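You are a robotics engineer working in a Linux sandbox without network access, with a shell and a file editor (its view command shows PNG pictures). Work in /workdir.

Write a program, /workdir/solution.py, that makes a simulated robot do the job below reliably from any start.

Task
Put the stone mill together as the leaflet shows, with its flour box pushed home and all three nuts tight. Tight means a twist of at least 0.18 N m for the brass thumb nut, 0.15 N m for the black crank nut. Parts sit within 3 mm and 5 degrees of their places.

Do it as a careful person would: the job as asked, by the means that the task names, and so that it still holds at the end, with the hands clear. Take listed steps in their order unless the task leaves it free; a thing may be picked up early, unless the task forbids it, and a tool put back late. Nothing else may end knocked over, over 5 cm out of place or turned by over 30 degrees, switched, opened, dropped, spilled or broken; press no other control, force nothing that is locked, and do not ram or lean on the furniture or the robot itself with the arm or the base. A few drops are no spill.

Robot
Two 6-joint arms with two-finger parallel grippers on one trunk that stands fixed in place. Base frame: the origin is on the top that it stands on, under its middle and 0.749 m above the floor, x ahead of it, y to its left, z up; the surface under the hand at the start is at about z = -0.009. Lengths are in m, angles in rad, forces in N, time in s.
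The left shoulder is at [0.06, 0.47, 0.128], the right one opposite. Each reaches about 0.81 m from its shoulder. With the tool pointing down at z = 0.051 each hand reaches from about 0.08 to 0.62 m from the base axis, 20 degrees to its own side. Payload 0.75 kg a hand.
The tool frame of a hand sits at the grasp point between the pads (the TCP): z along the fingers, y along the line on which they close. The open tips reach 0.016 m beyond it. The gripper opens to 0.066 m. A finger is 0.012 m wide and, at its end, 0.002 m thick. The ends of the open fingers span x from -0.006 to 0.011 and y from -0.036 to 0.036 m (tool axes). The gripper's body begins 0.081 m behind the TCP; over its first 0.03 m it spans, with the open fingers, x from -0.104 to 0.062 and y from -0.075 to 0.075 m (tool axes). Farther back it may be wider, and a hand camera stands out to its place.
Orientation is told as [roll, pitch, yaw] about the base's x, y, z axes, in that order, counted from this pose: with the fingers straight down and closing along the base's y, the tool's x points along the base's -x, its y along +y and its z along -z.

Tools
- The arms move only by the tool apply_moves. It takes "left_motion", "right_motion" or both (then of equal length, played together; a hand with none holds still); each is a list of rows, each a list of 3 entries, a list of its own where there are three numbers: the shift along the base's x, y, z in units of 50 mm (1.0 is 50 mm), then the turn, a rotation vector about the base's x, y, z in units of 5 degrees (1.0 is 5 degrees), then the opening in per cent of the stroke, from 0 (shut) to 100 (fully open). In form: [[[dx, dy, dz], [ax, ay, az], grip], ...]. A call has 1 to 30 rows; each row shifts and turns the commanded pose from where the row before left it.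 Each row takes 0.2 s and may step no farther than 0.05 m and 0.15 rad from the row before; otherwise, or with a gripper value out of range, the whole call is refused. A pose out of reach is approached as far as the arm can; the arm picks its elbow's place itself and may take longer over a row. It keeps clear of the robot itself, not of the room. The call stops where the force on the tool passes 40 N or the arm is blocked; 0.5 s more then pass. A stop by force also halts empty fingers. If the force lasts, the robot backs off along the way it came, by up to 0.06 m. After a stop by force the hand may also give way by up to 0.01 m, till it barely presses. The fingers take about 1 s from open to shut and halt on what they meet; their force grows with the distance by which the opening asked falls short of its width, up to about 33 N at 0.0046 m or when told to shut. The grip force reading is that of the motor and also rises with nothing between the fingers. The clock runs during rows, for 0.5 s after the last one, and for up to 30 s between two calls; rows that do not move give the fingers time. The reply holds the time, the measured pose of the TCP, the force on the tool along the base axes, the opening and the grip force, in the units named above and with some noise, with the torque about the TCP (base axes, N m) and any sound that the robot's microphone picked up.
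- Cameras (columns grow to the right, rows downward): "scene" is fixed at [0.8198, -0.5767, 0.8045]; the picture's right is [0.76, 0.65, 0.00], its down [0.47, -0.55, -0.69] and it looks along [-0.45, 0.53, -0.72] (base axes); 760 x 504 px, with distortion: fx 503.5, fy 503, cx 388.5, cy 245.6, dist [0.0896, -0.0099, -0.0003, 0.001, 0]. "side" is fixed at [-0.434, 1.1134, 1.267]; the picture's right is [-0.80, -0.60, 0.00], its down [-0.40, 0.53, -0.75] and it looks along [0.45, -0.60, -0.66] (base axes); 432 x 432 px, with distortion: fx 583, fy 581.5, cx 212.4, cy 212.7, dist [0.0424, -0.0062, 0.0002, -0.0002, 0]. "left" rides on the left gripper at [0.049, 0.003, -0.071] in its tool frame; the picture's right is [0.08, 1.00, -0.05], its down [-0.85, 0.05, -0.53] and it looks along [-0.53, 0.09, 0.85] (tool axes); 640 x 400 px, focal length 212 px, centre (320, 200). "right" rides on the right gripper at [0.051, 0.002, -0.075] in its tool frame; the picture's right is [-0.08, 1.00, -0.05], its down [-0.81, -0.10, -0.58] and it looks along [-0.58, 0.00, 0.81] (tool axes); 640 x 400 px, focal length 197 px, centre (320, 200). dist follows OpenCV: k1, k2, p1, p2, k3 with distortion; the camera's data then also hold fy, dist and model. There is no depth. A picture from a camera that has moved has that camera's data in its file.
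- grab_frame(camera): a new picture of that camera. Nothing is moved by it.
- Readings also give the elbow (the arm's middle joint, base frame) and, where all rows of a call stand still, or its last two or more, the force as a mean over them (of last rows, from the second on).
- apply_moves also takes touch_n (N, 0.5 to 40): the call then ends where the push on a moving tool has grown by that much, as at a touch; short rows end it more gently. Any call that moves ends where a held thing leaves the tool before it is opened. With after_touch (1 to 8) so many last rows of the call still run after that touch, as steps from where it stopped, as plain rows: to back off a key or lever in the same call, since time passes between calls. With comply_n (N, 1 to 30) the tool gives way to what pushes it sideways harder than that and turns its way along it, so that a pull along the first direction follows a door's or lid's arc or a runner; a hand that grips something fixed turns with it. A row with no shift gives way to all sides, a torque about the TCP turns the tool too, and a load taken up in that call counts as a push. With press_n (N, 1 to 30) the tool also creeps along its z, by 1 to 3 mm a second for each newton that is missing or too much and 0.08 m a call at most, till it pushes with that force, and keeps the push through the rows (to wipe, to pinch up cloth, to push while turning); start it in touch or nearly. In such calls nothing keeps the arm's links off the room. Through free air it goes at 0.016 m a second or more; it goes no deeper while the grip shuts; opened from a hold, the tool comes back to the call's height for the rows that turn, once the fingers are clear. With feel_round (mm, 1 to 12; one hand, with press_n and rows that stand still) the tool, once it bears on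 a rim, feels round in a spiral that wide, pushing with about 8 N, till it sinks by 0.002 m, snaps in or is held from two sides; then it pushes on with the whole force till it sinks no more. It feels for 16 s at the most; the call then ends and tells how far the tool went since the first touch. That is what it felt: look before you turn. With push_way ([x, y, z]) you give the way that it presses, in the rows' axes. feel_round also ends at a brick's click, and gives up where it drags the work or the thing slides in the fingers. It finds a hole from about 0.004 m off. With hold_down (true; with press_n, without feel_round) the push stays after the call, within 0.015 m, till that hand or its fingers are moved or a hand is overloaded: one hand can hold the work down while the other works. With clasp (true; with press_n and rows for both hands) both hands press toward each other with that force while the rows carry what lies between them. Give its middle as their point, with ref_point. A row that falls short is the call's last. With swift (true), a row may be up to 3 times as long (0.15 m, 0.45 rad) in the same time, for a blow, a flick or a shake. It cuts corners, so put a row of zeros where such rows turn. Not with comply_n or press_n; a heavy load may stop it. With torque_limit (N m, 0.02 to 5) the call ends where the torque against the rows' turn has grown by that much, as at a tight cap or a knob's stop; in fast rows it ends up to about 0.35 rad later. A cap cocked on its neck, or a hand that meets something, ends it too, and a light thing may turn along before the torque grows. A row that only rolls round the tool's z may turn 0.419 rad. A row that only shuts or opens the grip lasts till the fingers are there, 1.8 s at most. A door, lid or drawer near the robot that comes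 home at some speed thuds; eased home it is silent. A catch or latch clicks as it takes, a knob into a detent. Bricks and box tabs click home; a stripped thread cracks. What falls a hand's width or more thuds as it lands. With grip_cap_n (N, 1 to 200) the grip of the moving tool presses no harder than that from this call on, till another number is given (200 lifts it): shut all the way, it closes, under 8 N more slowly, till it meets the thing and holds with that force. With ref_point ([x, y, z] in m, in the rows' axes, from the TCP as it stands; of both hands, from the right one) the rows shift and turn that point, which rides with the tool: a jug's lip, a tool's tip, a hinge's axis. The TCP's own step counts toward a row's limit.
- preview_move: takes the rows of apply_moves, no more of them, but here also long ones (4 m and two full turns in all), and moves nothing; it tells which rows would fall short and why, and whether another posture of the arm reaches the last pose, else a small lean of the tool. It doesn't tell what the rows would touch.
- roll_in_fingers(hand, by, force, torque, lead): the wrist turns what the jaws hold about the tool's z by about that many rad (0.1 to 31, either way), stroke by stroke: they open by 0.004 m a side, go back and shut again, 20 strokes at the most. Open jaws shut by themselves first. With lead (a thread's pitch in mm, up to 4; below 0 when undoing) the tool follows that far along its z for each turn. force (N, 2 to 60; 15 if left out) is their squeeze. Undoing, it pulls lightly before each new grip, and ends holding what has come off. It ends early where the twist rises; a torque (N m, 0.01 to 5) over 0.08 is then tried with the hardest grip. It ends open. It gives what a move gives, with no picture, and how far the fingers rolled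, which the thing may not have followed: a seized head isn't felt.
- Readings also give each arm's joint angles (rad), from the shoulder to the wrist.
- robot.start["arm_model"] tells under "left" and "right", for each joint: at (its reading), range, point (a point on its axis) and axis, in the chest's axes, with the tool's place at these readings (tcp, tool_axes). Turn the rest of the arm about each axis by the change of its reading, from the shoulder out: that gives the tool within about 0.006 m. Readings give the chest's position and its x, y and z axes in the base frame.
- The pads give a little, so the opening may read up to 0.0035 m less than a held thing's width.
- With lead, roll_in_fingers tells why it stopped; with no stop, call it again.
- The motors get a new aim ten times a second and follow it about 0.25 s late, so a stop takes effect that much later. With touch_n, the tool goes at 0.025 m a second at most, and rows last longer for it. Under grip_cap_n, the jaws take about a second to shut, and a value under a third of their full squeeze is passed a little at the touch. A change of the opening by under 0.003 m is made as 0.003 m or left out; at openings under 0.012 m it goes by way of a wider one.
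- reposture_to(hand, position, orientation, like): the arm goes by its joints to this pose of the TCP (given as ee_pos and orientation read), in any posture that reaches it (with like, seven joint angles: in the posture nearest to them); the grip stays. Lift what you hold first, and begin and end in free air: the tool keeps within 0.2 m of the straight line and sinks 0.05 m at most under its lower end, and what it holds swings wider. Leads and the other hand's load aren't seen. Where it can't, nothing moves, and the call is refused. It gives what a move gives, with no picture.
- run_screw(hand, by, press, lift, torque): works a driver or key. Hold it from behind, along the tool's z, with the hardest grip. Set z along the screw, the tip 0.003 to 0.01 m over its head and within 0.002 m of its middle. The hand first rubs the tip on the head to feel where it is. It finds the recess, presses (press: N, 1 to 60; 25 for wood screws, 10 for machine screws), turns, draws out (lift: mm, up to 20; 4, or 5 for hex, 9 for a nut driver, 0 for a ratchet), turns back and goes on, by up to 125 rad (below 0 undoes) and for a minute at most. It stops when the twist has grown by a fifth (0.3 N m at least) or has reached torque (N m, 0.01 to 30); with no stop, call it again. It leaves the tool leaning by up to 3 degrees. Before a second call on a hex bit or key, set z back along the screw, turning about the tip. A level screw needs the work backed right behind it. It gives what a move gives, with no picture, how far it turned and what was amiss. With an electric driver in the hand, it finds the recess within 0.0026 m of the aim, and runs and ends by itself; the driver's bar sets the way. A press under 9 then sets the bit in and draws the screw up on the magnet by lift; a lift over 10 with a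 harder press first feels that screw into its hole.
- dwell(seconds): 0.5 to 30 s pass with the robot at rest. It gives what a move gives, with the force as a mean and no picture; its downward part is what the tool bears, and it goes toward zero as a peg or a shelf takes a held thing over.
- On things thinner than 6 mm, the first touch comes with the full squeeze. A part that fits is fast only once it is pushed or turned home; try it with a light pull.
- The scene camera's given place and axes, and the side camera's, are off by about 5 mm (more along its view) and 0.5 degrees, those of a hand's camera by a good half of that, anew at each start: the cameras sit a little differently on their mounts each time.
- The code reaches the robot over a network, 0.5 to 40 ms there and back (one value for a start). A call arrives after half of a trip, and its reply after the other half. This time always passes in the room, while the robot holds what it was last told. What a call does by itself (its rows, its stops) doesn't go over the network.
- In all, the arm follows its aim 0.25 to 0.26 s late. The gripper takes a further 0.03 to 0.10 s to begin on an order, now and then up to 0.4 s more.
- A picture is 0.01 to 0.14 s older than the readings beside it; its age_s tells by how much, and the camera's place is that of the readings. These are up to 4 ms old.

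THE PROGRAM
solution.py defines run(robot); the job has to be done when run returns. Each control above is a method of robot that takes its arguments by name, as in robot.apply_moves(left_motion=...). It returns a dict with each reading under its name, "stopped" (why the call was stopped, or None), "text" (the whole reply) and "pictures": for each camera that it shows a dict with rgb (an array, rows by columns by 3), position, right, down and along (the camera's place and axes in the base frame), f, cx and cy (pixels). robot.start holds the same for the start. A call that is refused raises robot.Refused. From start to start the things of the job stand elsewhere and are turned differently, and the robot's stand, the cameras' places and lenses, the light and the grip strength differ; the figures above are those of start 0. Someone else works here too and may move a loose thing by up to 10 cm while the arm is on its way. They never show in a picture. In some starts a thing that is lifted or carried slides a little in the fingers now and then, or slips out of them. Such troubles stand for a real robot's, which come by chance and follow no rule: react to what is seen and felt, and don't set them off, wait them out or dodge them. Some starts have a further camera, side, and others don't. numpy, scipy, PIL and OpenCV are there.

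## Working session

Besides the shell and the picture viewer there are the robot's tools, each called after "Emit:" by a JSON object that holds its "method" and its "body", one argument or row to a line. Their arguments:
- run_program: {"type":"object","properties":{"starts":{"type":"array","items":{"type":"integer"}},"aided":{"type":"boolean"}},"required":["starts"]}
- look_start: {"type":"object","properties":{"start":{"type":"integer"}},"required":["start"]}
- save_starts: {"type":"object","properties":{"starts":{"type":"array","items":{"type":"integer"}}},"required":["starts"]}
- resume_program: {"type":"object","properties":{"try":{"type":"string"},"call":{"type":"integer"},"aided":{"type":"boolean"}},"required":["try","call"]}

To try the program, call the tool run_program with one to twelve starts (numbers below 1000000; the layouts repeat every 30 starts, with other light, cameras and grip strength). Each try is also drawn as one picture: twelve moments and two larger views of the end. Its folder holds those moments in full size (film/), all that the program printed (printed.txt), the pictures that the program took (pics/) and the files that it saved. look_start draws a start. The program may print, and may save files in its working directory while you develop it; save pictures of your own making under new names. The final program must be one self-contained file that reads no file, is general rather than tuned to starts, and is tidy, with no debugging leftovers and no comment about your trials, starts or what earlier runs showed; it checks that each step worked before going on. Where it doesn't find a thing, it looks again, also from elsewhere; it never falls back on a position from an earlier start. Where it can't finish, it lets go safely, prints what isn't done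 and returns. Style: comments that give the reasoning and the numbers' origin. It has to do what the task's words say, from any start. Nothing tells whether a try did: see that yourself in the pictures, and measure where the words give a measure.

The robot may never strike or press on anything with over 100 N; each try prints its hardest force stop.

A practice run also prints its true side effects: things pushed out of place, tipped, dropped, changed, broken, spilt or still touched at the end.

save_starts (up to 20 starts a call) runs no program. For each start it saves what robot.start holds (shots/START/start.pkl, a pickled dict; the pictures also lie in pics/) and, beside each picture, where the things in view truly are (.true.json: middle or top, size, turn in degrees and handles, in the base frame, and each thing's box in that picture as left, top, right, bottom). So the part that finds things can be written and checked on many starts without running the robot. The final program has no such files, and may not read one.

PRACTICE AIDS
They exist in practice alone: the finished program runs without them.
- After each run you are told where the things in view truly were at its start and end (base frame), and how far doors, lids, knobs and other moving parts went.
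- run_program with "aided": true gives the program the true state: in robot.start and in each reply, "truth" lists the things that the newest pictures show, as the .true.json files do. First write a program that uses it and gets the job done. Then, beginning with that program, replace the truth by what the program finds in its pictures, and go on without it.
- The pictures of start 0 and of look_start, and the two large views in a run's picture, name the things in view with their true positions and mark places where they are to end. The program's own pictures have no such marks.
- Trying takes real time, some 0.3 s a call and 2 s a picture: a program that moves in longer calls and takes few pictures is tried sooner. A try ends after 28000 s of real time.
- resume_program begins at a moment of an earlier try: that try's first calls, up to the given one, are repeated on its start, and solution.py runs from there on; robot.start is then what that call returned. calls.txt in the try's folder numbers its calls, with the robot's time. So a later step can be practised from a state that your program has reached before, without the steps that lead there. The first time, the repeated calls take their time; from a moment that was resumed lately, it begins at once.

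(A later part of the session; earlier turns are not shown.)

```bash
cd /workdir && cat src/h_plans.py src/i_hands.py
```

```text
# ======================================================================================
# Choosing the arm, the hold and, where one move won't do, a place to set a part down
# ======================================================================================

TAKE_SPARE, DROP_SPARE = 0.016, 0.010  # the fingers' opening beyond a part's width
HOVER = 0.03                           # how far over its first gate a carried part arrives


@functools.cache
def hold_poses(shape, scale, hold, steepest):
    about, slant, flip, tilt = np.radians(combinations(hold.turns, hold.slants, [0, 180],
                                                       range(-steepest, steepest + 1, 10)))
    poses = (shift(hold.axis * scale * MM) @ turn(2, about) @ shift(*np.multiply(hold.point, scale * MM))
             @ turn(0, slant) @ turn(2, flip) @ turn(1, np.pi + tilt) @ shift(*-PAD))
    # Leaning fingers must not cut into a curved wall by more than the pads give.
    fingers = fingertip_shape(hold.width * scale).points[::6] * MM
    return [pose for pose in poses if shape.distance(apply(pose, fingers) / (scale * MM)).min() > -1.7]


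def upside_down(part):
    return lean(part.pose) > 135 * DEG


def grasps(part, holds=None):
    """All tool poses (in the part's frame) that hold it, with each one's width and cost."""
    steepest = 160 if upside_down(part) else 70
    found = [(pose, hold.width * part.scale * MM, hold.cost) for hold in holds or HOLDS[part.name]
             for pose in hold_poses(part.shape, part.scale, hold, steepest)]
    return map(np.array, zip(*found))


def alike(name, pose):
    """All poses in which a part looks as it does in this one."""
    return pose @ turn(2, np.arange(LOOKS[name]) * 2 * np.pi / LOOKS[name])


def most_like(pose, poses):
    return poses[np.sum(poses[:, :3, :3] * pose[:3, :3], (1, 2)).argmax()]


class Plan:
    def __init__(self, cost=np.inf, arm=None, grasp=None, width=None, goal=None):
        self.cost, self.arm, self.grasp, self.width, self.goal = cost, arm, grasp, width, goal


class Planner(Surveyor):
    def in_mill(self, place, yaw=0.0):
        return self.mill[0].pose @ shift(*np.multiply(place, self.scale * MM)) @ turn(2, yaw)

    def strain(self, arm, tools, way):
        """What it costs to work at tool poses and along a way from them: infinite out of reach;
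        high for a leaning tool, a joint near its limit or a long reach (a soft, sticky arm)."""
        joints = arm.solve(tools)
        least = np.minimum(slack(joints), slack(arm.solve(shift(*way) @ tools)))
        cost = (np.pi - lean(tools)) ** 2 + 2 * loads(joints)[0] + 2 * np.exp(-np.abs(least) / 0.12)
        for bad in (bad for side, bad in self.shunned if side is arm):
            cost += 2 * np.exp(-norm((joints - bad) * [2, 2, 2, 2, 2, 1]) ** 2)
        return np.where(least > 0.03, cost, np.inf)

    def effort(self, arm, tools, openings, way, ignore, other=()):
        """The strain, and more where the open gripper has little room beside other things."""
        cost = self.strain(arm, tools, way)
        openings = np.broadcast_to(np.minimum(openings, STROKE), cost.shape)
        for opening, gone in itertools.product(np.unique(openings), np.arange(0.003, norm(way), 0.03)):
            chosen = np.isfinite(cost) & (openings == opening)
            if chosen.any():
                poses, back = np.unique(tools[chosen].round(5), axis=0, return_inverse=True)
                room = self.room(arm, arm.solve(shift(*gone * unit(way)) @ poses), opening,
                                 ignore=ignore, floor=0.003, other=other)[back.ravel()]
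                spread = 0.005 if gone < 0.01 else 0.008
                cost[chosen] += np.where(room > 0.002, 2 * np.exp(-np.abs(room) / spread), np.inf)
        return cost

    def lift_way(self, part):
        """The spindle has to come out of its block first."""
        return UP * (0.06 if part.name == "spindle" else 0.045)

    def plan(self, part, goals, way, now=None, holds=None):
        """The cheapest way to bring a part (from the pose now) to one of the goals in one move."""
        holds, widths, extra = grasps(part, holds)
        now, best = part.pose if now is None else now, Plan()
        for arm in self.arms:
            take = self.effort(arm, now @ holds, widths + TAKE_SPARE, self.lift_way(part), [part])
            able = np.flatnonzero(np.isfinite(take))
            if len(able):
                cost = (extra + take / 2)[able] + self.effort(arm, goals[:, None] @ holds[able],
                                                              widths[able] + DROP_SPARE, way, [part])
                goal, k = np.unravel_index(cost.argmin(), cost.shape)
                if cost.min() < best.cost:
                    best = Plan(cost.min(), arm, holds[able[k]], widths[able[k]], goals[goal])
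        return best

    def lane(self):
        """The room that the box needs in front of the mill."""
        return Body("lane", LANE, self.mill[0].pose, self.scale)

    def free_places(self, part, on_side=False):
        """Poses for a part on the table between the arms, two fingers' width from all else."""
        model = laid_down(part.name, part.scale, *TOPPLED.get(part.name, [])[:on_side])
        x, y, z = combinations(np.arange(0.12, 0.55, 0.035), np.arange(-0.42, 0.43, 0.035),
                               [self.table + 0.005])
        room = np.min([body.distance(np.c_[x, y, z]) - 0.02 * (body is self.mill[0])
                       for body in [*self.others(part), self.lane()]], 0)
        free = room > norm(model.to_world(model.shape.corners)[:, :2]).max() + 0.025
        looks = 1 if on_side else LOOKS[part.name]
        yaws = np.radians(range(0, 360 // looks, 15 if looks > 1 else 20))
        places = shift(x[free], y[free], self.table)[:, None] @ turn(2, yaws) @ model.pose
        return places.reshape(-1, 4, 4)

    def plan_by_table(self, part, goals, way):
        """A move to a free place from which the goals are reached; its cost is that of both.
        A part that is upside down comes to lie on its side."""
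        holds, widths, extra = grasps(part)
        places, lift = self.free_places(part, bool(upside_down(part))), self.lift_way(part)
        there, onward = [], []
        for arm in self.arms:
            take = self.effort(arm, part.pose @ holds, widths + TAKE_SPARE, lift, [part])
            put = self.effort(arm, goals[:, None] @ holds, widths + DROP_SPARE, way, [part]).min(0)
            for costs, known in ((there, take / 2), (onward, extra + put)):
                few = np.argsort(known)[:40]
                between = self.strain(arm, places[:, None] @ holds[few], lift)
                costs.append((known[few] + between / 2).min(1))
        rough, best = np.min(there, 0) + np.min(onward, 0), Plan()
        for _ in range(12):
            if not len(rough) or rough.min() >= best.cost - 1:
                break
            place = places[rough.argmin()]
            rough[norm(places[:, :3, 3] - place[:3, 3]) < 0.05] = np.inf
            first = self.plan(part, alike(part.name, place), lift)
            first.cost = first.cost / 2 + self.plan(part, goals, way, place).cost
            best = min(best, first, key=lambda plan: plan.cost)
        return best

    def plan_drag(self, part):
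        """Where to hook the shut fingertips 4 mm deep into a flat part's hole, and where to drag
        it: nearer to the shoulder and into the open."""
        best, cramped = Plan(), min(gap_to(self.others(part), part) - 0.002, 0.01)
        about, tilt = np.radians(combinations(range(0, 360, 15), range(-65, 66, 10)))
        lowest = shift(-PAD[0] + 0.0049 * np.sign(tilt), 0, -0.016)  # the tips' lower corner
        ways = 0.07 * turn(2, np.arange(0, 360, 30) * DEG)[:, :3, 0]
        for way, hole, arm in itertools.product(ways, part.shape.holes, self.arms):
            gaps = [gap_to(self.others(part), part.at(shift(*share * way) @ part.pose))
                    for share in (0.3, 0.6, 1)]
            cost = 30 * way @ unit(part.middle - arm.shoulder) - 40 * min(gaps[-1], 0.04)
            if part.shape.high[2] < 20 and min(gaps) > cramped:
                point = np.r_[hole.middle[:2], part.shape.high[2] - 4] * part.scale * MM
                hooks = shift(*point) @ turn(2, about) @ turn(1, np.pi + tilt) @ lowest
                costs = cost + self.effort(arm, part.pose @ hooks, 0, way, [part])
                if costs.min() < best.cost:
                    best = Plan(costs.min(), arm, hooks[costs.argmin()], 0, shift(*way) @ part.pose)
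        return best


# ======================================================================================
# Taking, carrying and setting down
# ======================================================================================

class Hands(Planner):
    def turned_to_holes(self, stone, views, others):
        """A stone is speckled all over, but its two small holes are evenly dark."""
        angles = np.arange(0, 360, 3) * DEG
        radius = abs(stone.shape.holes[1].middle[1])
        spots = np.c_[outline(disc(1.8, 0, radius), 8), np.full(8, stone.shape.high[2] - 0.5)]
        points = stone.to_world(apply(turn(2, angles), spots)).reshape(-1, 3)
        darkness = 0
        for view in views:
            bright = view.sample(view.project(points)).mean(1).reshape(-1, 8)
            bright = bright.mean(1) + bright.std(1)
            shown = view.shows(points, others).reshape(-1, 8).all(1)
            darkness += (shown * (1 - bright / np.median(bright))).reshape(2, -1).sum(0)
        return stone.at(stone.pose @ turn(2, angles[np.argmax(darkness)]))

    def spot(self, part, views, reach):
        """Measure the pose of a part from close by; None if it isn't there."""
        others, guesses = self.others(part), [part.pose]
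        yaws = (np.arange(0, 90, 15) * DEG if part.name == "spindle" and lean(part.pose) < 0.5
                else np.linspace(-8, 8, 5) * reach)
        guesses += [pose for _, pose in search(views, part, spun(part, yaws), reach, others=others)[:4]]
        if part.name in STONES:  # their speckles mislead that search
            guesses += [*shift(*combinations(*[np.linspace(-0.5, 0.5, 5) * reach] * 2)) @ part.pose]
        tilt = 0.03 if part.name == "spindle" or part.pose[2, 3] > self.table + 0.03 else 0.003
        leeway = [0.005, 0.005, 0.002, tilt, tilt, 0.1]
        fits = [fit_pose(views, [part.at(guess)], leeway, others) for guess in guesses]
        fit = max(fits, key=lambda fit: fit.support + 0.02 * (fit is fits[0]))
        if part.name in STONES and reach > 0.005:
            fit = fit_pose(views, [self.turned_to_holes(part.at(fit.pose), views, others)], leeway,
                           others, (2, 1.3, 0.8))
        if fit.support > (0.4 if reach > 0.005 else 0.25):
            part.pose = fit.pose
            return fit

    def look_at(self, arm, point, count=2):
        """Close pictures of a point, from well apart."""
        joints, distance, dip, bearing, _ = self.lookouts(arm, point, (0.13, 0.15, 0.18, 0.23),
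                                                          (20, 35, 50, 70), range(-90, 91, 30), 10)
        views, costs = [], 15 * distance + np.abs(dip - 35 * DEG)
        for _ in range(count):
            chosen = self.go_to_best(arm, joints, costs + 0.3 * norm(joints - arm.joints))
            costs = costs + 2 * np.cos(bearing - bearing[chosen]) ** 2
            views.append(self.look(arm))
        return views

    def tell_way_up(self, part):
        """Look closely at a part that may have toppled. Each edge that a guess foretells speaks
        for it if it is seen, and against it if not."""
        def evidence(pose):
            fits = []
            for view in views:
                part.pose = pose
                fits.append(self.spot(part, [view], 0.004) or Fit(pose))
            return sum(fit.count * (fit.support - 0.33) for fit in fits)

        arm, guesses = self.nearest(part.middle), []
        self.park(self.other(arm))
        views = self.look_at(arm, part.middle, 3)
        for model in ways_to_lie(part.name, part.scale):
            yaws = np.radians(range(0, 360, 10) if abs(model.pose[2, 2]) < 0.5 or LOOKS[part.name] == 1 else [0])
            poses = shift(*part.middle[:2], self.table) @ turn(2, yaws) @ model.pose
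            guesses += [pose for _, pose in search(views, part, poses, 0.015, 0.002, self.others(part))[:6]]
        part.pose = max(guesses, key=evidence)

    def reach_for(self, part, plan, opening):
        """Come down on a part, looking twice on the way."""
        arm, expected = plan.arm, part.pose
        self.park(self.other(arm))
        arm.local = np.eye(4)
        self.travel(arm, arm.solve(shift(*self.lift_way(part)) @ part.pose @ plan.grasp), opening)
        for reach, height in ((0.015, 0.022), (0.003, 0.016)):
            if not self.spot(part, [self.look(arm)], reach):
                raise Moved(part)
            part.pose = most_like(expected, alike(part.name, part.pose))
            if norm(step_between(expected, part.pose) / ([0.015] * 3 + [0.2] * 3)) > 1:
                raise Trouble(f"the {part.name} lies otherwise than planned")
            arm.settle(shift(z=height) @ part.pose @ plan.grasp, 0.002 if reach > 0.005 else 0.0012)
        arm.settle(shift(z=0.003) @ part.pose @ plan.grasp, 0.002, 0.03)
        arm.settle(part.pose @ plan.grasp, 0.0012, 0.02)

    def drag(self, part, plan):
        arm = plan.arm
        self.reach_for(part, plan, 0)
        way = plan.goal[:3, 3] - part.pose[:3, 3]
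        arm.move(shift(*way[:2], -0.002) @ part.pose @ plan.grasp, 0.03, touching=True)
        arm.move(shift(z=0.04) @ arm.pose, 0.05)
        part.pose = plan.goal
        raise Moved(part, "had to be dragged into reach")

    def grip(self, part, plan):
        arm = plan.arm
        self.reach_for(part, plan, plan.width + TAKE_SPARE)
        arm.set_opening(0)
        if abs(arm.opening + 0.0015 - plan.width) > 0.003 + 0.03 * plan.width or arm.opening < 0.0015:
            arm.set_opening(plan.width + TAKE_SPARE)
            raise Moved(part)
        # The pads have pushed the part into their middle and square to themselves.
        slip = step_between(np.eye(4), inverse(arm.pose) @ part.pose @ plan.grasp)
        self.loose.remove(part)
        arm.held = part.at(nudged(np.eye(4), slip * [1, 0, 1, 0, 1, 0]) @ inverse(plan.grasp))

    def take(self, part, plan):
        arm = plan.arm
        self.grip(part, plan)
        arm.move(shift(*self.lift_way(part)) @ arm.pose, 0.06)
        self.check_hold(arm, self.look(arm))

    def check_hold(self, arm, view):
        """Measure how the part lies between the pads: it can slide and turn in their plane."""
        held, to_tool = arm.held, arm.mount @ inverse(view.pose)
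        own = View(view.picture, arm.mount, [view.blockers[0].at(np.eye(4))]
                   + [body.at(to_tool @ body.pose) for body in self.mill])
        x, z, tilt = combinations(np.arange(-5, 6), np.arange(-8, 9), np.arange(-12, 13, 1.5))
        slips = shift(x * MM + PAD[0], 0, z * MM + PAD[2]) @ turn(1, tilt * DEG) @ shift(*-PAD)
        scores = own.move_scores(*own.edges(held, gap=3), slips) - 0.005 * norm(np.c_[x, z, tilt])
        firm, slid = (fit_pose([own], [held.at(pose)], [0.002, 0.0005, 0.001, 0.02, 0.05, 0.02],
                               pivot=PAD) for pose in (held.pose, slips[scores.argmax()] @ held.pose))
        fit = slid if slid.support > firm.support + 0.03 else firm
        held.pose = fit.pose
        return fit

    def sight(self, arm):
        """One picture shows both the mill and the held part."""
        view = self.look(arm)
        carried = [arm.held.at(arm.pose @ arm.held.pose)] if arm.held else []
        correction = self.anchor(view, carried)
        if correction is not None:
            arm.local = correction @ arm.local
        if arm.held:
            self.check_hold(arm, view)
        return view

    def let_go(self, arm, way=0.04 * UP):
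        """Open the fingers a little and draw them up; the part counts as loose again."""
        part = arm.held.at(arm.pose @ arm.held.pose)
        arm.set_opening(arm.opening + 0.0015 + DROP_SPARE)
        arm.held = None
        self.loose.append(part)
        arm.move(shift(*way) @ arm.pose, 0.06)
        return part

    def set_down(self, arm, goal):
        self.travel(arm, arm.solve(shift(z=0.04) @ goal @ inverse(arm.held.pose)))
        self.check_hold(arm, self.look(arm))
        for height, speed in ((0.007, 0.05), (-0.002, 0.015)):
            arm.move(shift(z=height) @ goal @ inverse(arm.held.pose), speed, touching=height < 0)
        self.let_go(arm).pose = goal
```

```bash
cd /workdir && cat src/j_fit.py src/k_box.py; cat dev/hooks.py
```

```text
# ======================================================================================
# Fitting the parts that are lowered into place
# ======================================================================================

SAG = 6 * DEG  # of the crank on the spindle's square, till its nut holds it


class Fitter(Hands):
    def top_gate(self, seat):
        """The height of the highest thing that the part has to get over."""
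        threaded = any(body.name == "spindle" for body in self.mill) and not any(seat.place[:2])
        return SPINDLE_TIP if threaded else seat.gates[0]

    def over_seat(self, seat, goal, height):
        """The part's pose with its foot at a height (mm) in the mill. Till the bridge is on the
        studs, the spindle leans in its bush, and what goes over it has to follow."""
        pose = shift(z=(height - seat.place[2]) * self.scale * MM) @ goal
        if seat.gates[0] > STUD_TIP and (seat.name != "bridge" or height > STUD_TIP + 6):
            spindle = self.named("spindle")
            pose[:2, 3] = spindle.to_world([0, 0, min(height, SPINDLE_TIP) - FOOT])[:2]
            if seat.name in ("runner", "crank"):
                pose = pose @ turn(2, wrap(heading(spindle.pose) - heading(pose), np.pi / 2))
        return pose

    def height(self, arm):
        """Of the held part's foot, in the mill's mm."""
        return self.mill[0].to_shape((arm.pose @ arm.held.pose)[:3, 3])[2]

    def ease_down(self, arm, seat, goal):
        """Lower the held part to its rest; False if it sticks for good. The fits have about
        0.5 mm of play, the arm errs by as much and the hold gives way at about 8 N. So the part
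        goes down wriggling, in steps that press with 5 N at most where it catches on a gate;
        there it is lifted clear and comes down a little aside."""
        def tool(height):
            return shift(*aside) @ self.over_seat(seat, goal, height) @ inverse(arm.held.pose)

        aside, catches, end = np.zeros(2), 0, seat.rest - 2 * seat.screwed
        twist = {"bed": 1, "runner": 2, "crank": 2, "casing": 0.4, "bridge": 0.4}.get(seat.name, 0)
        while catches < 10:
            before = self.height(arm)
            ahead = [before - gate - 3 for gate in [*seat.gates, end] if gate < before + 4]
            free = min(ahead, default=0) > 5
            step = min(*ahead, 12) if free else 4 + 0.3 * catches
            arm.wriggle(tool(max(before - step, end - 3)), arm.held.pose[:3, 3],
                        0.0006 if free else 0.001, twist * (1 + catches / 3) * DEG,
                        6 if free else 12)
            height = self.height(arm)
            if height < (seat.rest + 2.5 if before - height < 1 else end + 0.5):
                self.sight(arm)
                if self.height(arm) < seat.rest + 3:
                    return True
            elif before - height < 1:
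                if catches and height < min(seat.gates[-1] - 3, end + 10):
                    return True  # past the last gate, only the hand keeps it from sliding home
                catches += 1
                aside = 0.0004 * catches ** 0.5 * np.array([np.cos(2.4 * catches), np.sin(2.4 * catches)])
                arm.move(tool(height + 4), 0.02, touching=True)
                self.sight(arm)
            elif free:
                aside = np.zeros(2)
        return False

    def inspect(self, point, arm=None):
        """Close pictures of a point on the mill, by the hand that is there unless one is named."""
        arm = arm or min(self.arms, key=lambda arm: norm(arm.pose[:3, 3] - point))
        self.park(self.other(arm))
        views = self.look_at(arm, point)
        for view in views:
            self.anchor(view)
        return views

    def measure_spindle(self, views):
        spindle = self.named("spindle")
        others = self.others(spindle)
        fits = [fit_pose(views, [spindle.at(spindle.pose @ turn(2, yaw * DEG))],
                         [0.0002, 0.0002, 0.001, 0.03, 0.03, 0.1], others, (6, 4, 2.5, 1.5, 0.8))
                for yaw in (0, -15, 15, -30, 30, 45)]
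        best = max(fits, key=lambda fit: fit.support + 0.02 * (fit is fits[0]))
        spindle.pose = best.pose
        return fits

    def put_on(self, arm, seat, goal):
        def tool(height):
            return self.over_seat(seat, goal, height) @ inverse(arm.held.pose)

        self.travel(arm, arm.solve(shift(z=HOVER) @ tool(self.top_gate(seat))))
        self.sight(arm)
        arm.move(tool(seat.gates[0] + 12), 0.05)
        self.sight(arm)
        arm.move(tool(seat.gates[0] + 4), 0.03)
        if not self.ease_down(arm, seat, goal) and self.height(arm) > seat.gates[0] - 6:
            self.shunned.append((arm, arm.joints))
            arm.move(tool(self.top_gate(seat) + 20), 0.04)
            raise Trouble(f"the {seat.name} doesn't go on")

    def measure_among(self, part, poses, views):
        """Fit a part that lies near one of the poses, most likely the first; give the support."""
        fits = [fit_pose(views, [part.at(pose)], [0.001, 0.001, 0.003, 0.05, 0.05, 0.05],
                         self.others(part), (4, 2.5, 1.5, 0.8)) for pose in poses]
        fit = max(fits, key=lambda fit: fit.support * fit.count / (fit.count + 10) + 0.05 * (fit is fits[0]))
        part.pose = fit.pose
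        return fit.support * (fit.count > 30)

    def rests(self, part, seat):
        """Within the task's 3 mm and 5 degrees; a nut comes straight only as it is turned."""
        x, y, z = self.mill[0].to_shape(part.pose[:3, 3]) - [*seat.place[:2], seat.rest]
        return (np.hypot(x, y) < 3.5 and abs(z) < 2.5 + seat.screwed
                and lean(part.pose) < (10 if seat.name == "crank" or seat.screwed else 4) * DEG)

    def nearest_goal(self, part, seat):
        return most_like(part.pose, alike(seat.name, self.in_mill(seat.place, seat.yaw)))

    def by_seat(self, part, seat):
        """Whether a part of the seat's kind is in it or over it."""
        x, y, z = self.mill[0].to_shape(part.pose[:3, 3]) - seat.place
        return part.name == seat.name and np.hypot(x, y) < 25 and z > -10

    def seen_by_seat(self, part, seat):
        """Look closely for a part in its seat or caught above it, and measure it."""
        goal = self.nearest_goal(part, seat)
        home = self.over_seat(seat, goal, seat.rest)
        poses = [home @ turn(1, SAG * (seat.name == "crank")), part.pose]
        poses += [self.over_seat(seat, goal, z) for z in np.arange(seat.rest, seat.gates[0] + 3, 5)]
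        poses += [shift(z=0.006) @ home @ turn(0, tilt * DEG) for tilt in (-7, 7)]
        views = self.inspect(self.mill[0].to_world([*seat.place[:2], seat.rest + 20]))
        return self.measure_among(part, poses, views) > 0.33

    def check_seat(self, arm, part, seat):
        """Measure a part that has just been let go: at a glance, else from close by."""
        home = self.over_seat(seat, self.nearest_goal(part, seat), seat.rest)
        poses = [home @ turn(1, SAG * (seat.name == "crank")), part.pose]
        if not (self.rests(part, seat) and self.measure_among(part, poses, [self.sight(arm)]) > 0.5
                and self.rests(part, seat)):
            part.pose = poses[1]
            if not self.seen_by_seat(part, seat):
                raise Moved(part)

    def see_home(self, part, seat):
        """Take hold again of a part that has stayed up, till it lies in its seat."""
        for _ in range(4):
            goal = self.nearest_goal(part, seat)
            if self.rests(part, seat):
                self.loose.remove(part)
                free = seat.name in ("hopper", *TURNING) or seat.screwed
                self.mill.append(part if free else part.at(goal))
                return
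            plan = self.plan(part, goal[None], 0.01 * UP)
            if plan.arm is None:
                break
            arm = plan.arm
            self.grip(part, plan)
            self.sight(arm)
            lifted = self.over_seat(seat, goal, self.height(arm) + 4) @ inverse(arm.held.pose)
            arm.move(lifted, 0.02, touching=True)
            self.sight(arm)
            self.ease_down(arm, seat, goal)
            part = self.let_go(arm)
            self.check_seat(arm, part, seat)
        raise Trouble(f"the {seat.name} is stuck above its seat")


# ======================================================================================
# The flour box
# ======================================================================================

BOX_LENGTH = 92  # mm, behind its front; it has about 2 mm of play sideways and in height
BOX_OUT = 38     # mm; this far out, the finger behind its front is still clear of the base
BOX_FORCE = 30   # N; a drawer is said to take up to 25


class Drawer(Fitter):
    def box_pose(self, out, lift=0.0, aside=0.0):
        return self.in_mill((FRONT - out, aside, SEATS[0].rest + lift))

    def box_out(self, pose):
        return FRONT - self.mill[0].to_shape(apply(pose, 0.02 * UP))[0]

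    def entered(self, box):
        """Whether the box's far end is in the base's opening."""
        x, y, z = self.mill[0].to_shape(box.to_world([BOX_LENGTH, 0, 0]))
        return FRONT - 2 < x < FRONT + BOX_LENGTH + 9 and abs(y) < 9 and z < 20

    def slide(self, arm, end, most, aside=0.0):
        """Push the held box in till it stands out by so much; False if it won't go. The force
        grows till the box gives, and is taken off again: the arm would spring 2 mm a newton."""
        def tool(out):
            return self.box_pose(out, 0.8, aside) @ inverse(arm.held.pose)

        out, force, gone = self.box_out(arm.pose @ arm.held.pose), 0.0, 0.0
        while out > end and force <= most:
            arm.push(tool(max(out - 3 - np.clip(gone, 0, 7), end - 2)),
                     arm.held.to_world([BOX_LENGTH, 0, 19]), force * self.mill[0].pose[:3, 0])
            gone = out - (out := self.box_out(arm.pose @ arm.held.pose))
            if gone > 2 and out < 4:  # as good as home; a last firm push will do
                most = min(most, force + 6)
            force = max(force + (3 if gone < 1.5 else -2 if gone > 9 else 0), 0)
        arm.move(tool(out), touching=True)
        return out <= end

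    def slide_in(self, arm):
        """Bring the held box to the opening and slide it in as far as this hold allows. Where it
        catches on the opening's edge, it backs off and comes again a little aside."""
        def tool(out, lift, aside=0.0):
            return self.box_pose(BOX_LENGTH + out, lift, aside) @ inverse(arm.held.pose)

        self.travel(arm, arm.solve(tool(18, 30)))
        self.sight(arm)
        arm.move(tool(14, 6), 0.04)
        for count, aside in enumerate((0, 1.2, -1.2, 0, 2.4, -2.4, 0)):
            self.sight(arm)
            arm.settle(tool(5, 1.5, aside), 0.001, 0.02)
            if self.slide(arm, BOX_LENGTH - 5, min(6 + 6 * count, BOX_FORCE), aside):
                self.slide(arm, BOX_OUT + 8, BOX_FORCE, aside / 2)
                return self.let_go(arm)
            arm.move(tool(8, 1.5), 0.02, touching=True)
        arm.move(tool(18, 6), 0.02, touching=True)
        raise Trouble("the box doesn't go in")

    def seen_in_base(self, box):
        """Look closely for the box anywhere along its way, and measure it. Far out, its front
        sinks to the table."""
        outs = np.arange(0, BOX_LENGTH + 6, 3)
        sunk = np.clip((outs - 30) / 4, 0, SEATS[0].rest)
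        poses = [self.box_pose(out, -low) @ turn(1, -low / max(out, 1))
                 for out, low in zip(outs, sunk) if abs(out - self.box_out(box.pose)) < 20]
        return self.measure_among(box, poses, self.inspect(box.to_world([-10, 0, 25]))) > 0.3

    def push_home(self, box):
        """Push it in by its knob till it is seen to be home."""
        for _ in range(4):
            plan = self.plan(box, self.box_pose(0)[None], 0.02 * UP, holds=BY_KNOB)
            if plan.arm is None:
                break
            arm = plan.arm
            self.grip(box, plan)
            self.sight(arm)
            self.slide(arm, -15, BOX_FORCE)  # wrist and pads give by up to 10 mm unnoticed
            self.shunned.append((arm, arm.joints))
            box = self.let_go(arm, 0.04 * UP - 0.02 * self.mill[0].pose[:3, 0])
            box.pose = self.box_pose(max(self.box_out(box.pose), 0))
            if not self.seen_in_base(box):
                raise Moved(box)
            if self.box_out(box.pose) < 1.8:
                self.loose.remove(box)
                self.mill.append(box)
                return
        raise Stuck("the box doesn't go home")


# ---------------------------------------------------------------- dev only
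import pickle, sys, time, traceback
np.set_printoptions(precision=2, suppress=True, linewidth=220)
class Tap:
    def __init__(s, robot, n=0):
        s.t0 = time.time(); s.r = robot; s.start = robot.start; s.Refused = robot.Refused; s.n = n; s.t = 0; s.truth = {}; s.last = []
        s.f = open('out.log', 'w'); s.views = []; s.moves = []; s.take(robot.start); s.texts = open('texts.log', 'w')
    def take(s, r):
        s.t = r.get('t', s.t)
        if r.get('truth') and r.get('pictures'):
            s.last = r['truth']
            for t in r['truth']:
                s.truth[(t['name'], tuple(t['centre']))] = t
    def __getattr__(s, k):
        def call(**kw):
            s.n += 1
            if time.time() - s.t0 > LIMIT: raise RuntimeError('out of real time')
            try: r = getattr(s.r, k)(**kw)
            except s.Refused as e: log('   REFUSED', k, e); raise
            s.take(r)
            L = [l for l in r.get('text', '').split('\n') if l and not l.startswith(('left_', 'right_', 'chest', 't:', 'left joints', 'right joints'))]
            if k != 'grab_frame': print(s.n, k, {a: (len(b) if a.endswith('motion') else b) for a, b in kw.items()}, L, file=s.texts)
            if r.get('stopped'): log('   STOP', k, r['stopped'])
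            for l in L:
                if 'out of reach' in l: log('   REACH', l[-90:])
                if 'sound' in l.lower() or 'heard' in l.lower(): log('   SOUND', l)
            return r
        return call
TAP = None; DRY = False; LIMIT = 1e9
def log(*a):
    if TAP is None: print(*a)
    else: print('[%d %.0fs]' % (TAP.n, TAP.t), *a, file=TAP.f, flush=True)
def wrap_method(cls, name):
    def deco(fn):
        old = getattr(cls, name)
        setattr(cls, name, lambda self, *a, **k: fn(old, self, *a, **k))
    return deco
def brief(b): return None if b is None else (b.name, b.pose.copy(), b.scale)
@wrap_method(Bench, 'look')
def _(old, self, arm):
    v = old(self, arm); v.n = TAP.n
    TAP.views.append(dict(n=TAP.n, side=arm.side, pose=v.pose.copy(), tool=arm.pose, told=arm.told, told_pose=arm.told_pose, opening=arm.opening, mount=arm.mount, other=(self.other(arm).joints, self.other(arm).opening),
                          mill=[brief(b) for b in self.mill], loose=[brief(b) for b in self.loose], held={a.side: brief(a.held) for a in self.arms}, truth=TAP.last, scale=self.scale))
    return v
@wrap_method(Arm, 'follow')
def _(old, self, path, *a, **k):
    q0, l0 = self.joints, self.lead.copy()
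    r = old(self, path, *a, **k)
    TAP.moves.append(dict(n=TAP.n, side=self.side, q0=q0, l0=l0, path=np.array(path), q1=self.joints, l1=self.lead.copy(), k=k, ok=r, held=self.held and self.held.name, F=self.reply[self.side + '_wrist_force'], T=self.reply[self.side + '_ft_torque'], w=self.opening, g=self.reply[self.side + '_finger_force']))
    return r
def dev_run(robot, fn, n=0):
    global TAP
    TAP = Tap(robot, n); t = time.process_time()
    try: fn(TAP)
    except Exception:
        log(traceback.format_exc()); print('CRASH', traceback.format_exc()[-300:])
    log('cpu', time.process_time() - t)
    pickle.dump((TAP.views, TAP.moves), open('log.pkl', 'wb')); TAP.texts.close()
def overlay(view,bodies,others=(),k=3,crop=None,rot=True,pad=12,size=None):
    P=[view.project(view.edges(b,[*others,*[o for o in bodies if o is not b]])[0]) for b in bodies]
    if crop=='auto':
        A=np.vstack(P)
        if len(A)==0: A=np.array([[0,0],view.size])
        c=(A.min(0)+A.max(0))/2;h=min((A.max(0)-A.min(0)).max()/2+pad,199)
        c=np.clip(c,h,view.size-h);crop=(int(c[0]-h),int(c[1]-h),int(c[0]-h)+int(2*h),int(c[1]-h)+int(2*h))
    if crop is None: crop=(0,0,*view.size)
    im=view.picture['rgb'].astype(np.float32)[crop[1]:crop[3],crop[0]:crop[2]]
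    if size: k=size/max(im.shape[:2])
    im=cv2.resize(im,None,fx=k,fy=k,interpolation=cv2.INTER_CUBIC).clip(0,255)
    im=(255*(im/255)**0.8).astype(np.uint8)
    for i,p in enumerate(P):
        for u in (p-crop[:2]+0.5)*k-0.5: cv2.circle(im,(int(round(u[0]*8)),int(round(u[1]*8))),6,[(0,255,0),(255,0,255),(0,255,255),(255,255,0)][i%4],-1,cv2.LINE_AA,3)
    return np.ascontiguousarray(im[::-1,::-1]) if rot and view.size[0]==640 else im
TN={'flour box':'box','brass bush':'bush','grey bed stone':'bed','steel spindle':'spindle','beige runner stone':'runner','stone casing':'casing','wooden hopper':'hopper','black pillar':'pillar','green bridge':'bridge','orange crank':'crank','brass thumb nut':'thumb nut','black crank nut':'crank nut','spindle block':'block'}
def true_bodies(T,sc):
    out=[]
    for t in T:
        P=shift(*t['centre'][:2],t['foot_top_z'][0])@turn(2,t['yaw']*DEG)
        if t['name']=='leaflet': out.append(Body('leaflet',LEAFLET,P,t['size'][0]/.420))
        elif t['name'] in TN:
            n=TN[t['name']];S=SHAPES[n]
            if n in('casing','bridge','box','bed'):P=P@turn(2,np.pi/2)
            out.append(Body(n,S,P@shift(*(-S.middle[:2]*sc*MM)),sc))
    return out

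import os
from PIL import Image
def note(view, bodies, tag='', others=()):
    if TAP is None or DRY: return
    os.makedirs('ov', exist_ok=True)
    Image.fromarray(overlay(view, bodies, others, crop='auto', size=480, pad=25)).save('ov/%04d%s.jpg' % (getattr(view, 'n', TAP.n), tag), quality=90)
def mm(step): return np.r_[step[:3] * 1000, step[3:] / DEG].round(1)
def true_now(name): return [(t['centre'], t['yaw'], t['tilt'], t['foot_top_z']) for t in TAP.last if TN.get(t['name']) == name]
class Pk(pickle.Pickler):
    def persistent_id(s, o):
        if o is TAP: return 'tap'
        if isinstance(o, Seat): return SEATS.index(o)
        if isinstance(o, type) and globals().get(o.__name__) is o: return o.__name__
        if isinstance(o, Shape):
            for k, v in {**globals(), **SHAPES}.items():
                if v is o: return k
class Up(pickle.Unpickler):
    def persistent_load(s, k): return TAP if k == 'tap' else SEATS[k] if isinstance(k, int) else {**globals(), **SHAPES}[k]
def save_state(J, tag):
    if DRY: return
    with open('state_%d.pkl' % TAP.n, 'wb') as f: Pk(f).dump(J.__dict__)
    pickle.dump((TAP.views, TAP.moves), open('log.pkl', 'wb'))
def load_state(cls, path):
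    J = cls.__new__(cls); J.__dict__.update(Up(open(path, 'rb')).load()); TAP.n = int(path.split('_')[-1][:-4])
    for a in J.arms: a.read(TAP.start)
    TAP.start = pickle.load(open('/workdir/shots/%d/start.pkl' % (int(path.split('start')[1].split('/')[0]) % 30), 'rb'))
    return J
def in_mill(J, P): return np.r_[J.mill[0].to_shape(P[:3, 3]), step_between(np.eye(4), inverse(J.mill[0].pose @ turn(2, heading(inverse(J.mill[0].pose) @ P))) @ P)[3:5] / DEG, heading(inverse(J.mill[0].pose) @ P) / DEG].round(1)
def true_in_mill(J, name):
    return [(J.mill[0].to_shape(np.r_[c[:2], z[0]]).round(1).tolist(), round(y - heading(J.mill[0].pose) / DEG), t) for c, y, t, z in true_now(name) if norm(c[:2] - J.mill[0].pose[:2, 3]) < .12]
def after(cls, name, before=None):
    """log after a method, whatever way it ends; a fault in the logging must not end the run"""
    def deco(fn):
        old = getattr(cls, name)
        def new(self, *a, **k):
            r = b = None
            try: b = before and before(self, *a, **k)
            except Exception: log('HOOK', name, traceback.format_exc()[-200:])
            try: r = old(self, *a, **k); return r
            finally:
                try: fn(self, r, b, *a, **k)
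                except Exception: log('HOOK', name, traceback.format_exc()[-200:])
        setattr(cls, name, new)
    return deco
_print = print
def print(*a, **k):
    _print(*a, **k)
    if not k and TAP: log('PRINT', *a)
def tilt_of(g): return round(lean(g @ turn(0, np.pi)) / DEG * np.sign(g[2, 0]))
@after(Hands, 'spot', lambda s, p, *a: p.pose)
def _(s, f, P, part, views, reach):
    if not QUIET: log('  spot', part.name, f and 'sup %.2f n %d' % (f.support, f.count), mm(step_between(P, part.pose)), 'z %.1f' % ((part.pose[2, 3] - s.table) * 1000), '' if f else true_now(part.name)); note(views[-1], [part], 'spot')
@after(Hands, 'check_hold', lambda s, arm, v: arm.held.pose)
def _(s, f, P, arm, view):
    log('  hold', 'sup %.2f n %d' % (f.support, f.count), mm(step_between(P, arm.held.pose)), 'w %.1f' % (arm.opening * 1000))
    note(view, [arm.held.at(view.pose @ inverse(arm.mount) @ arm.held.pose)] + (s.mill if norm(arm.pose[:2, 3] - s.mill[0].pose[:2, 3]) < (.22 if arm.held.name == 'box' else .1) else []), 'hold')
QUIET = []
@after(MillFinder, 'anchor', lambda s, v, *a: v.pose @ shift(z=.09))
def _(s, c, P, *a): QUIET or log('  anchor', None if c is None else mm(step_between(P, c @ P)))
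@after(MillFinder, 'calibrate', lambda s, b: QUIET.append(1))
def _(s, V, _, b): QUIET.pop(); log('MILL', b.pose[:3, 3] * 1000, 'yaw %.1f scale %.4f' % (heading(b.pose) / DEG, b.scale), V and len(V), [round(t['size'][2] / .1484, 3) for t in TAP.truth.values() if 'steel' in t['name']], [round(t['yaw'] + 90) for t in TAP.truth.values() if t['name'] == 'leaflet'])
@after(Hands, 'tell_way_up', lambda s, p: QUIET.append(1))
def _(s, r, _, p): QUIET.pop(); log('WAYUP', p.name, p.middle * 1000, p.pose[:3, 2], true_now(p.name))
@after(Surveyor, 'fit_leaflet')
def _(s, r, _, *a): log('LEAFLET', [(b.pose[:2, 3] * 1000, round(heading(b.pose) / DEG)) for b in r], [(t['centre'][:2], t['yaw']) for t in TAP.truth.values() if t['name'] == 'leaflet'])
@after(Surveyor, 'identify')
def _(s, r, _, names, views, *a):
    log('IDENT', len(views), '%d/%d' % (len(r), len(names)), *['%s:%.0f%s' % (p.name, 1000 * min([norm(p.middle[:2] - t['centre'][:2]) for t in TAP.truth.values() if TN.get(t['name']) == p.name] or [-.001]), '^%d' % (lean(p.pose) / DEG) * bool(lean(p.pose) > .1)) for p in r])
@after(Arm, 'settle', lambda *a, **k: TAP.n)
def _(s, r, n, goal, *a, **k): log('  settle', TAP.n - n, mm(step_between(goal, s.pose)))
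TRACE = []
def traced(s, r, _, goal, *a, **k):
    if TRACE and s.held:
        log('    to', in_mill(TRACE[0], goal @ s.held.pose)[[0, 2]], 'err', mm(step_between(goal @ s.held.pose, s.pose @ s.held.pose)), 'F', np.array(s.reply[s.side + '_wrist_force']).round(), 'push %.0f' % PUSH[0] if 'torques' in k else '')
PUSH = [0]
after(Arm, 'push', lambda s, g, p, f: PUSH.__setitem__(0, norm(f)))(lambda *a: 0)
after(Arm, 'move')(traced); after(Arm, 'wriggle')(traced)
@after(Fitter, 'ease_down', lambda s, *a: (TRACE.append(s), TAP.n)[1])
def _(s, r, n, a, seat, goal): TRACE.clear(); log(' EASE', seat.name, r, TAP.n - n, a.held and in_mill(s, a.pose @ a.held.pose), true_in_mill(s, seat.name))
@after(Drawer, 'slide', lambda s, *a: TRACE.append(s))
def _(s, r, n, a, *_): TRACE.clear(); log(' SLIDE', r, a.held and in_mill(s, a.pose @ a.held.pose))
@after(Fitter, 'measure_spindle')
def _(s, r, _, views): log(' SPINDLE', in_mill(s, s.named('spindle').pose), ' '.join('%.2f/%d' % (f.support, in_mill(s, f.pose)[5]) for f in r or []), true_in_mill(s, 'spindle'))
@after(Fitter, 'measure_among')
def _(s, r, _, part, poses, views):
    log(' SEEN', part.name, len(views), '%.2f' % r, in_mill(s, part.pose), true_in_mill(s, part.name))
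    for v in views: note(v, [part], 'seen', s.others(part))
@after(Hands, 'reach_for', lambda s, part, plan, o: log('REACH', part.name, plan.arm.side, 'cost %.1f tilt %d w %.0f' % (plan.cost, tilt_of(plan.grasp), plan.width * 1000), part.pose[:3, 3] * 1000, '->', plan.goal[:3, 3] * 1000))
def _(*a): pass
TW = []
@after(Screwer, 'twist')
def _(s, r, *a): TW.append(r)
@after(Screwer, 'pull_tight')
def _(s, r, _, arm, T): s.look(arm); log(' PULL', np.array(TW), true_in_mill(s, s.mill[-1].name), true_in_mill(s, 'crank')); TW.clear()
@after(Screwer, 'screw', lambda s, arm, T, nut, seat: log('SCREW', nut.name, arm.side, 'arc', 7.5 * (len(T) - 1), 'tilt', round(180 - lean(T[0]) / DEG), in_mill(s, nut.pose)))
def _(s, r, *a): log(' SCREWED', r)
@after(Screwer, 'cage')
def _(s, r, _, plan, *a): v = s.look(plan.arm); log('CAGE', plan.arm.side, tilt_of(plan.grasp), true_in_mill(s, 'crank')); note(v, [s.named('crank')], 'cage')
@after(Job, 'get_bearings')
def _(s, *a): save_state(s, 'bearings')
@wrap_method(Job, 'do_step')
def _(old, s, seat):
    if s.mill: save_state(s, 'before ' + seat.name)
    log('=====', seat.name); old(s, seat)
@after(Screwer, 'crank_error')
def _(s, r, *a): log('CRANK', r / DEG, true_in_mill(s, 'crank'))
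```

```bash
cd /workdir && ls runs | tail -14; grep -v "settle\|anchor\|    to " runs/029_*203*/out.log | cut -c1-230 | tail -70
```

```text
028_start31
028_start33
029_start180
029_start181
029_start182
029_start183
029_start185
029_start188
029_start190
029_start193
029_start197
029_start199
029_start200
029_start203
[153 396s]   spot casing sup 0.79 n 488 [ 0.  -0.1 -0.1 -0.   0.1 -0. ] z 0.2 
[160 402s]   hold sup 0.78 n 408 [ 0.1 -0.2 -0.4 -0.2 -0.7 -0.8] w 6.1
[163 408s]   hold sup 0.83 n 407 [ 0.   0.  -0.1 -0.1 -0.   0.1] w 6.1
[167 414s] REACH pillar left cost 3.5 tilt -10 w 19 [176.    49.    -6.88] -> [260.   385.    -6.88]
[172 423s]   spot pillar sup 0.80 n 111 [ 0.3 -0.1 -0.8 -0.   0.  -0.6] z -0.8 
[174 425s]   spot pillar sup 0.80 n 127 [ 0.1  0.4  0.1 -0.   0.   0. ] z -0.7 
[180 430s]   hold sup 0.72 n 107 [-0.6 -0.1  1.   0.1  0.8 -0.1] w 18.0
[183 437s]   hold sup 0.64 n 106 [-0.1 -0.2  0.1  0.4 -0.1 -0. ] w 18.0
[187 442s] REACH box left cost 2.2 tilt 0 w 12 [280.38 497.65  -6.88] -> [243.34  48.14   0.35]
[190 451s]   spot box sup 0.74 n 671 [ 2.4  1.3 -1.8  0.2  0.1 -1.2] z -1.8 
[192 452s]   spot box sup 0.77 n 646 [-0.4  0.   0.4  0.1  0.1  0. ] z -1.3 
[198 458s]   hold sup 0.71 n 550 [ 0.3  1.  -0.4 -1.   0.1 -0.1] w 11.5
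[202 467s]   hold sup 0.72 n 549 [ 0.1 -0.   0.4  0.   0.1  0. ] w 11.5
[204 469s]   hold sup 0.73 n 551 [-0.   0.1  0.2 -0.1 -0.   0. ] w 11.5
[212 480s]  SLIDE False [-139.8   -1.4    9.    -0.1    0.     0.1]
[214 481s]   hold sup 0.73 n 551 [ 0.1 -0.6  0.2  1.1  0.1  0.2] w 11.5
[220 488s]  SLIDE True [-136.2    0.2    8.7    0.     0.2    0.1]
[234 511s]  SLIDE True [-94.5  -0.5   8.7  -0.2  -0.1  -0. ]
[236 514s] REACH box left cost 2.3 tilt 10 w 17 [236.61  47.35   1.54] -> [279.93  49.6    0.35]
[241 521s]   spot box sup 0.76 n 552 [-0.  -0.8  0.1  0.2  0.2  0.5] z 8.5 
[243 523s]   spot box sup 0.72 n 564 [-0.1 -0.   0.5  0.2  0.   0. ] z 9.0 
[248 527s]   hold sup 0.66 n 537 [-2.2 -0.4 -1.2  0.7 -3.5 -0.6] w 16.2
[272 568s]  SLIDE False [-43.3  -0.7   9.   -0.5  -0.3   0.2]
[284 587s]  SEEN box 2 0.60 [-50.   -0.9   8.3  -0.3  -0.4  -0.1] [([-21.4, -0.7, 8.2], -90, 1)]
[284 587s] STATE before bush cpu 135 ['481636']
[284 587s] ===== bush
[284 587s] REACH bush left cost 4.8 tilt 40 w 19 [485.   -70.    -6.88] -> [295.   420.    -6.88]
[290 609s]   spot bush sup 0.77 n 153 [ 1.1  0.  -1.3 -0.  -0.   0.2] z -1.3 
[293 611s]   spot bush sup 0.74 n 174 [-0.3 -0.2 -0.2 -0.  -0.   0. ] z -1.5 
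[300 616s]   hold sup 0.70 n 159 [ 0.1 -0.   0.3 -0.   0.6 -0.1] w 18.0
[304 626s]   hold sup 0.70 n 163 [ 0.2  0.1  0.3 -0.1  0.9 -0.1] w 18.0
[308 631s] REACH bush left cost 3.4 tilt 0 w 19 [295.   420.    -6.88] -> [327.59  51.5   44.68]
[314 644s]   spot bush sup 0.63 n 145 [ 0.5 -0.2 -0.6  0.  -0.   0.5] z -0.6 
[316 645s]   spot bush sup 0.59 n 161 [ 0.2  0.3 -0.2  0.   0.  -0.6] z -0.8 
[321 651s]    STOP apply_moves stopped in row 4 (left hand): the held thing left the tool; the commanded pose is now the measured one
[322 653s] PRINT At the bush: the bush slipped out of the fingers.
[342 675s] IDENT 5 1/1 bush:1^90
[351 698s] WAYUP bush [262.   426.     2.42] [-0.77  0.64  0.  ] [([0.264, 0.427, 0.004], 48.0, 90, [-0.006, 0.014])]
[351 698s] REACH pillar left cost 3.3 tilt 0 w 19 [260.   385.    -6.88] -> [225.   385.    -6.88]
[356 726s]   spot pillar sup 0.76 n 103 [-0.6 -1.9 -0.6  0.   0.   0.7] z -0.6 
[358 728s]   spot pillar sup 0.75 n 118 [-0.   0.1  0.  -0.   0.   0.7] z -0.6 
[364 733s]   hold sup 0.67 n 105 [ 0.1  0.3 -0.2 -0.7 -0.4 -0. ] w 17.6
[367 738s]   hold sup 0.63 n 102 [ 0.1 -0.1 -0.5  0.4 -1.1 -0. ] w 18.0
[371 744s] REACH pillar left cost 3.3 tilt 0 w 19 [225.   385.    -6.88] -> [225.   385.    -6.88]
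[376 762s]   spot pillar sup 0.72 n 98 [ 0.5 -0.5 -1.  -0.  -0.  -0.2] z -1.0 
[378 763s]   spot pillar sup 0.65 n 117 [ 0.4 -0.2 -0.4 -0.  -0.   1.1] z -1.4 
[386 770s]   hold sup 0.65 n 102 [-0.2  0.1 -0.7  0.5 -0.7 -0.1] w 17.6
[389 773s]   hold sup 0.63 n 102 [ 0.2 -0.  -0.5 -0.1 -0.4 -0. ] w 17.6
[393 779s] REACH pillar left cost 3.3 tilt 0 w 19 [225.   385.    -6.88] -> [225.   385.    -6.88]
[398 799s]   spot pillar sup 0.69 n 96 [ 0.9  0.1 -1.2 -0.  -0.   1.2] z -1.2 
[400 800s]   spot pillar sup 0.65 n 117 [ 0.3 -0.  -0.7  0.  -0.   0.2] z -1.9 
[406 805s]   hold sup 0.62 n 100 [-0.1  0.1 -1.   0.3 -0.9 -0. ] w 18.0
[409 808s]   hold sup 0.62 n 103 [ 0.2 -0.  -0.7  0.  -0.4 -0. ] w 18.0
[413 814s] REACH pillar left cost 3.3 tilt 0 w 19 [225.   385.    -6.88] -> [225.   385.    -6.88]
[418 832s]   spot pillar sup 0.70 n 98 [ 0.3 -0.  -1.  -0.  -0.   0.9] z -1.0 
[420 834s]   spot pillar sup 0.64 n 117 [ 0.2 -0.3 -0.5  0.  -0.1 -0.5] z -1.5 
[426 839s]   hold sup 0.65 n 103 [-0.  -0.  -0.3  0.7 -0.4 -0. ] w 17.6
[429 842s]   hold sup 0.61 n 100 [ 0.2  0.  -0.7 -0.2 -0.8 -0. ] w 17.6
[433 849s] REACH pillar left cost 3.3 tilt 0 w 19 [225.   385.    -6.88] -> [225.   385.    -6.88]
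[438 867s]   spot pillar sup 0.71 n 98 [-0.4 -0.7 -0.8 -0.  -0.   1.1] z -0.8 
[440 868s]   spot pillar sup 0.65 n 116 [ 0.3 -0.1 -0.7 -0.  -0.  -0.4] z -1.5 
[446 874s]   hold sup 0.68 n 102 [-0.4 -0.2 -0.8  0.6 -0.8  0. ] w 18.0
[449 876s]   hold sup 0.60 n 108 [ 0.2  0.  -0.6 -0.  -0.4 -0. ] w 17.6
[453 882s] REACH pillar left cost 3.3 tilt 0 w 19 [225.   385.    -6.88] -> [225.   385.    -6.88]
[458 901s]   spot pillar sup 0.68 n 101 [ 0.2  0.1 -1.  -0.  -0.  -0.6] z -1.0 
[460 902s]   spot pillar sup 0.66 n 115 [-0.2 -0.  -0.5 -0.  -0.1  2.8] z -1.5 
[466 907s]   hold sup 0.66 n 102 [-0.3  0.1 -0.8  0.3 -0.9  0. ] w 18.0
[469 910s]   hold sup 0.61 n 102 [ 0.2 -0.  -0.6 -0.1 -0.6 -0. ] w 18.0
[473 916s] PRINT Stopped, since no hand can bring the bush to its seat. Not done: bush, bed, spindle, runner, casing, hopper, pillar, pillar, bridge, thumb nut, thumb nut, crank, crank nut.
[477 922s] cpu 244.70786691499998
```

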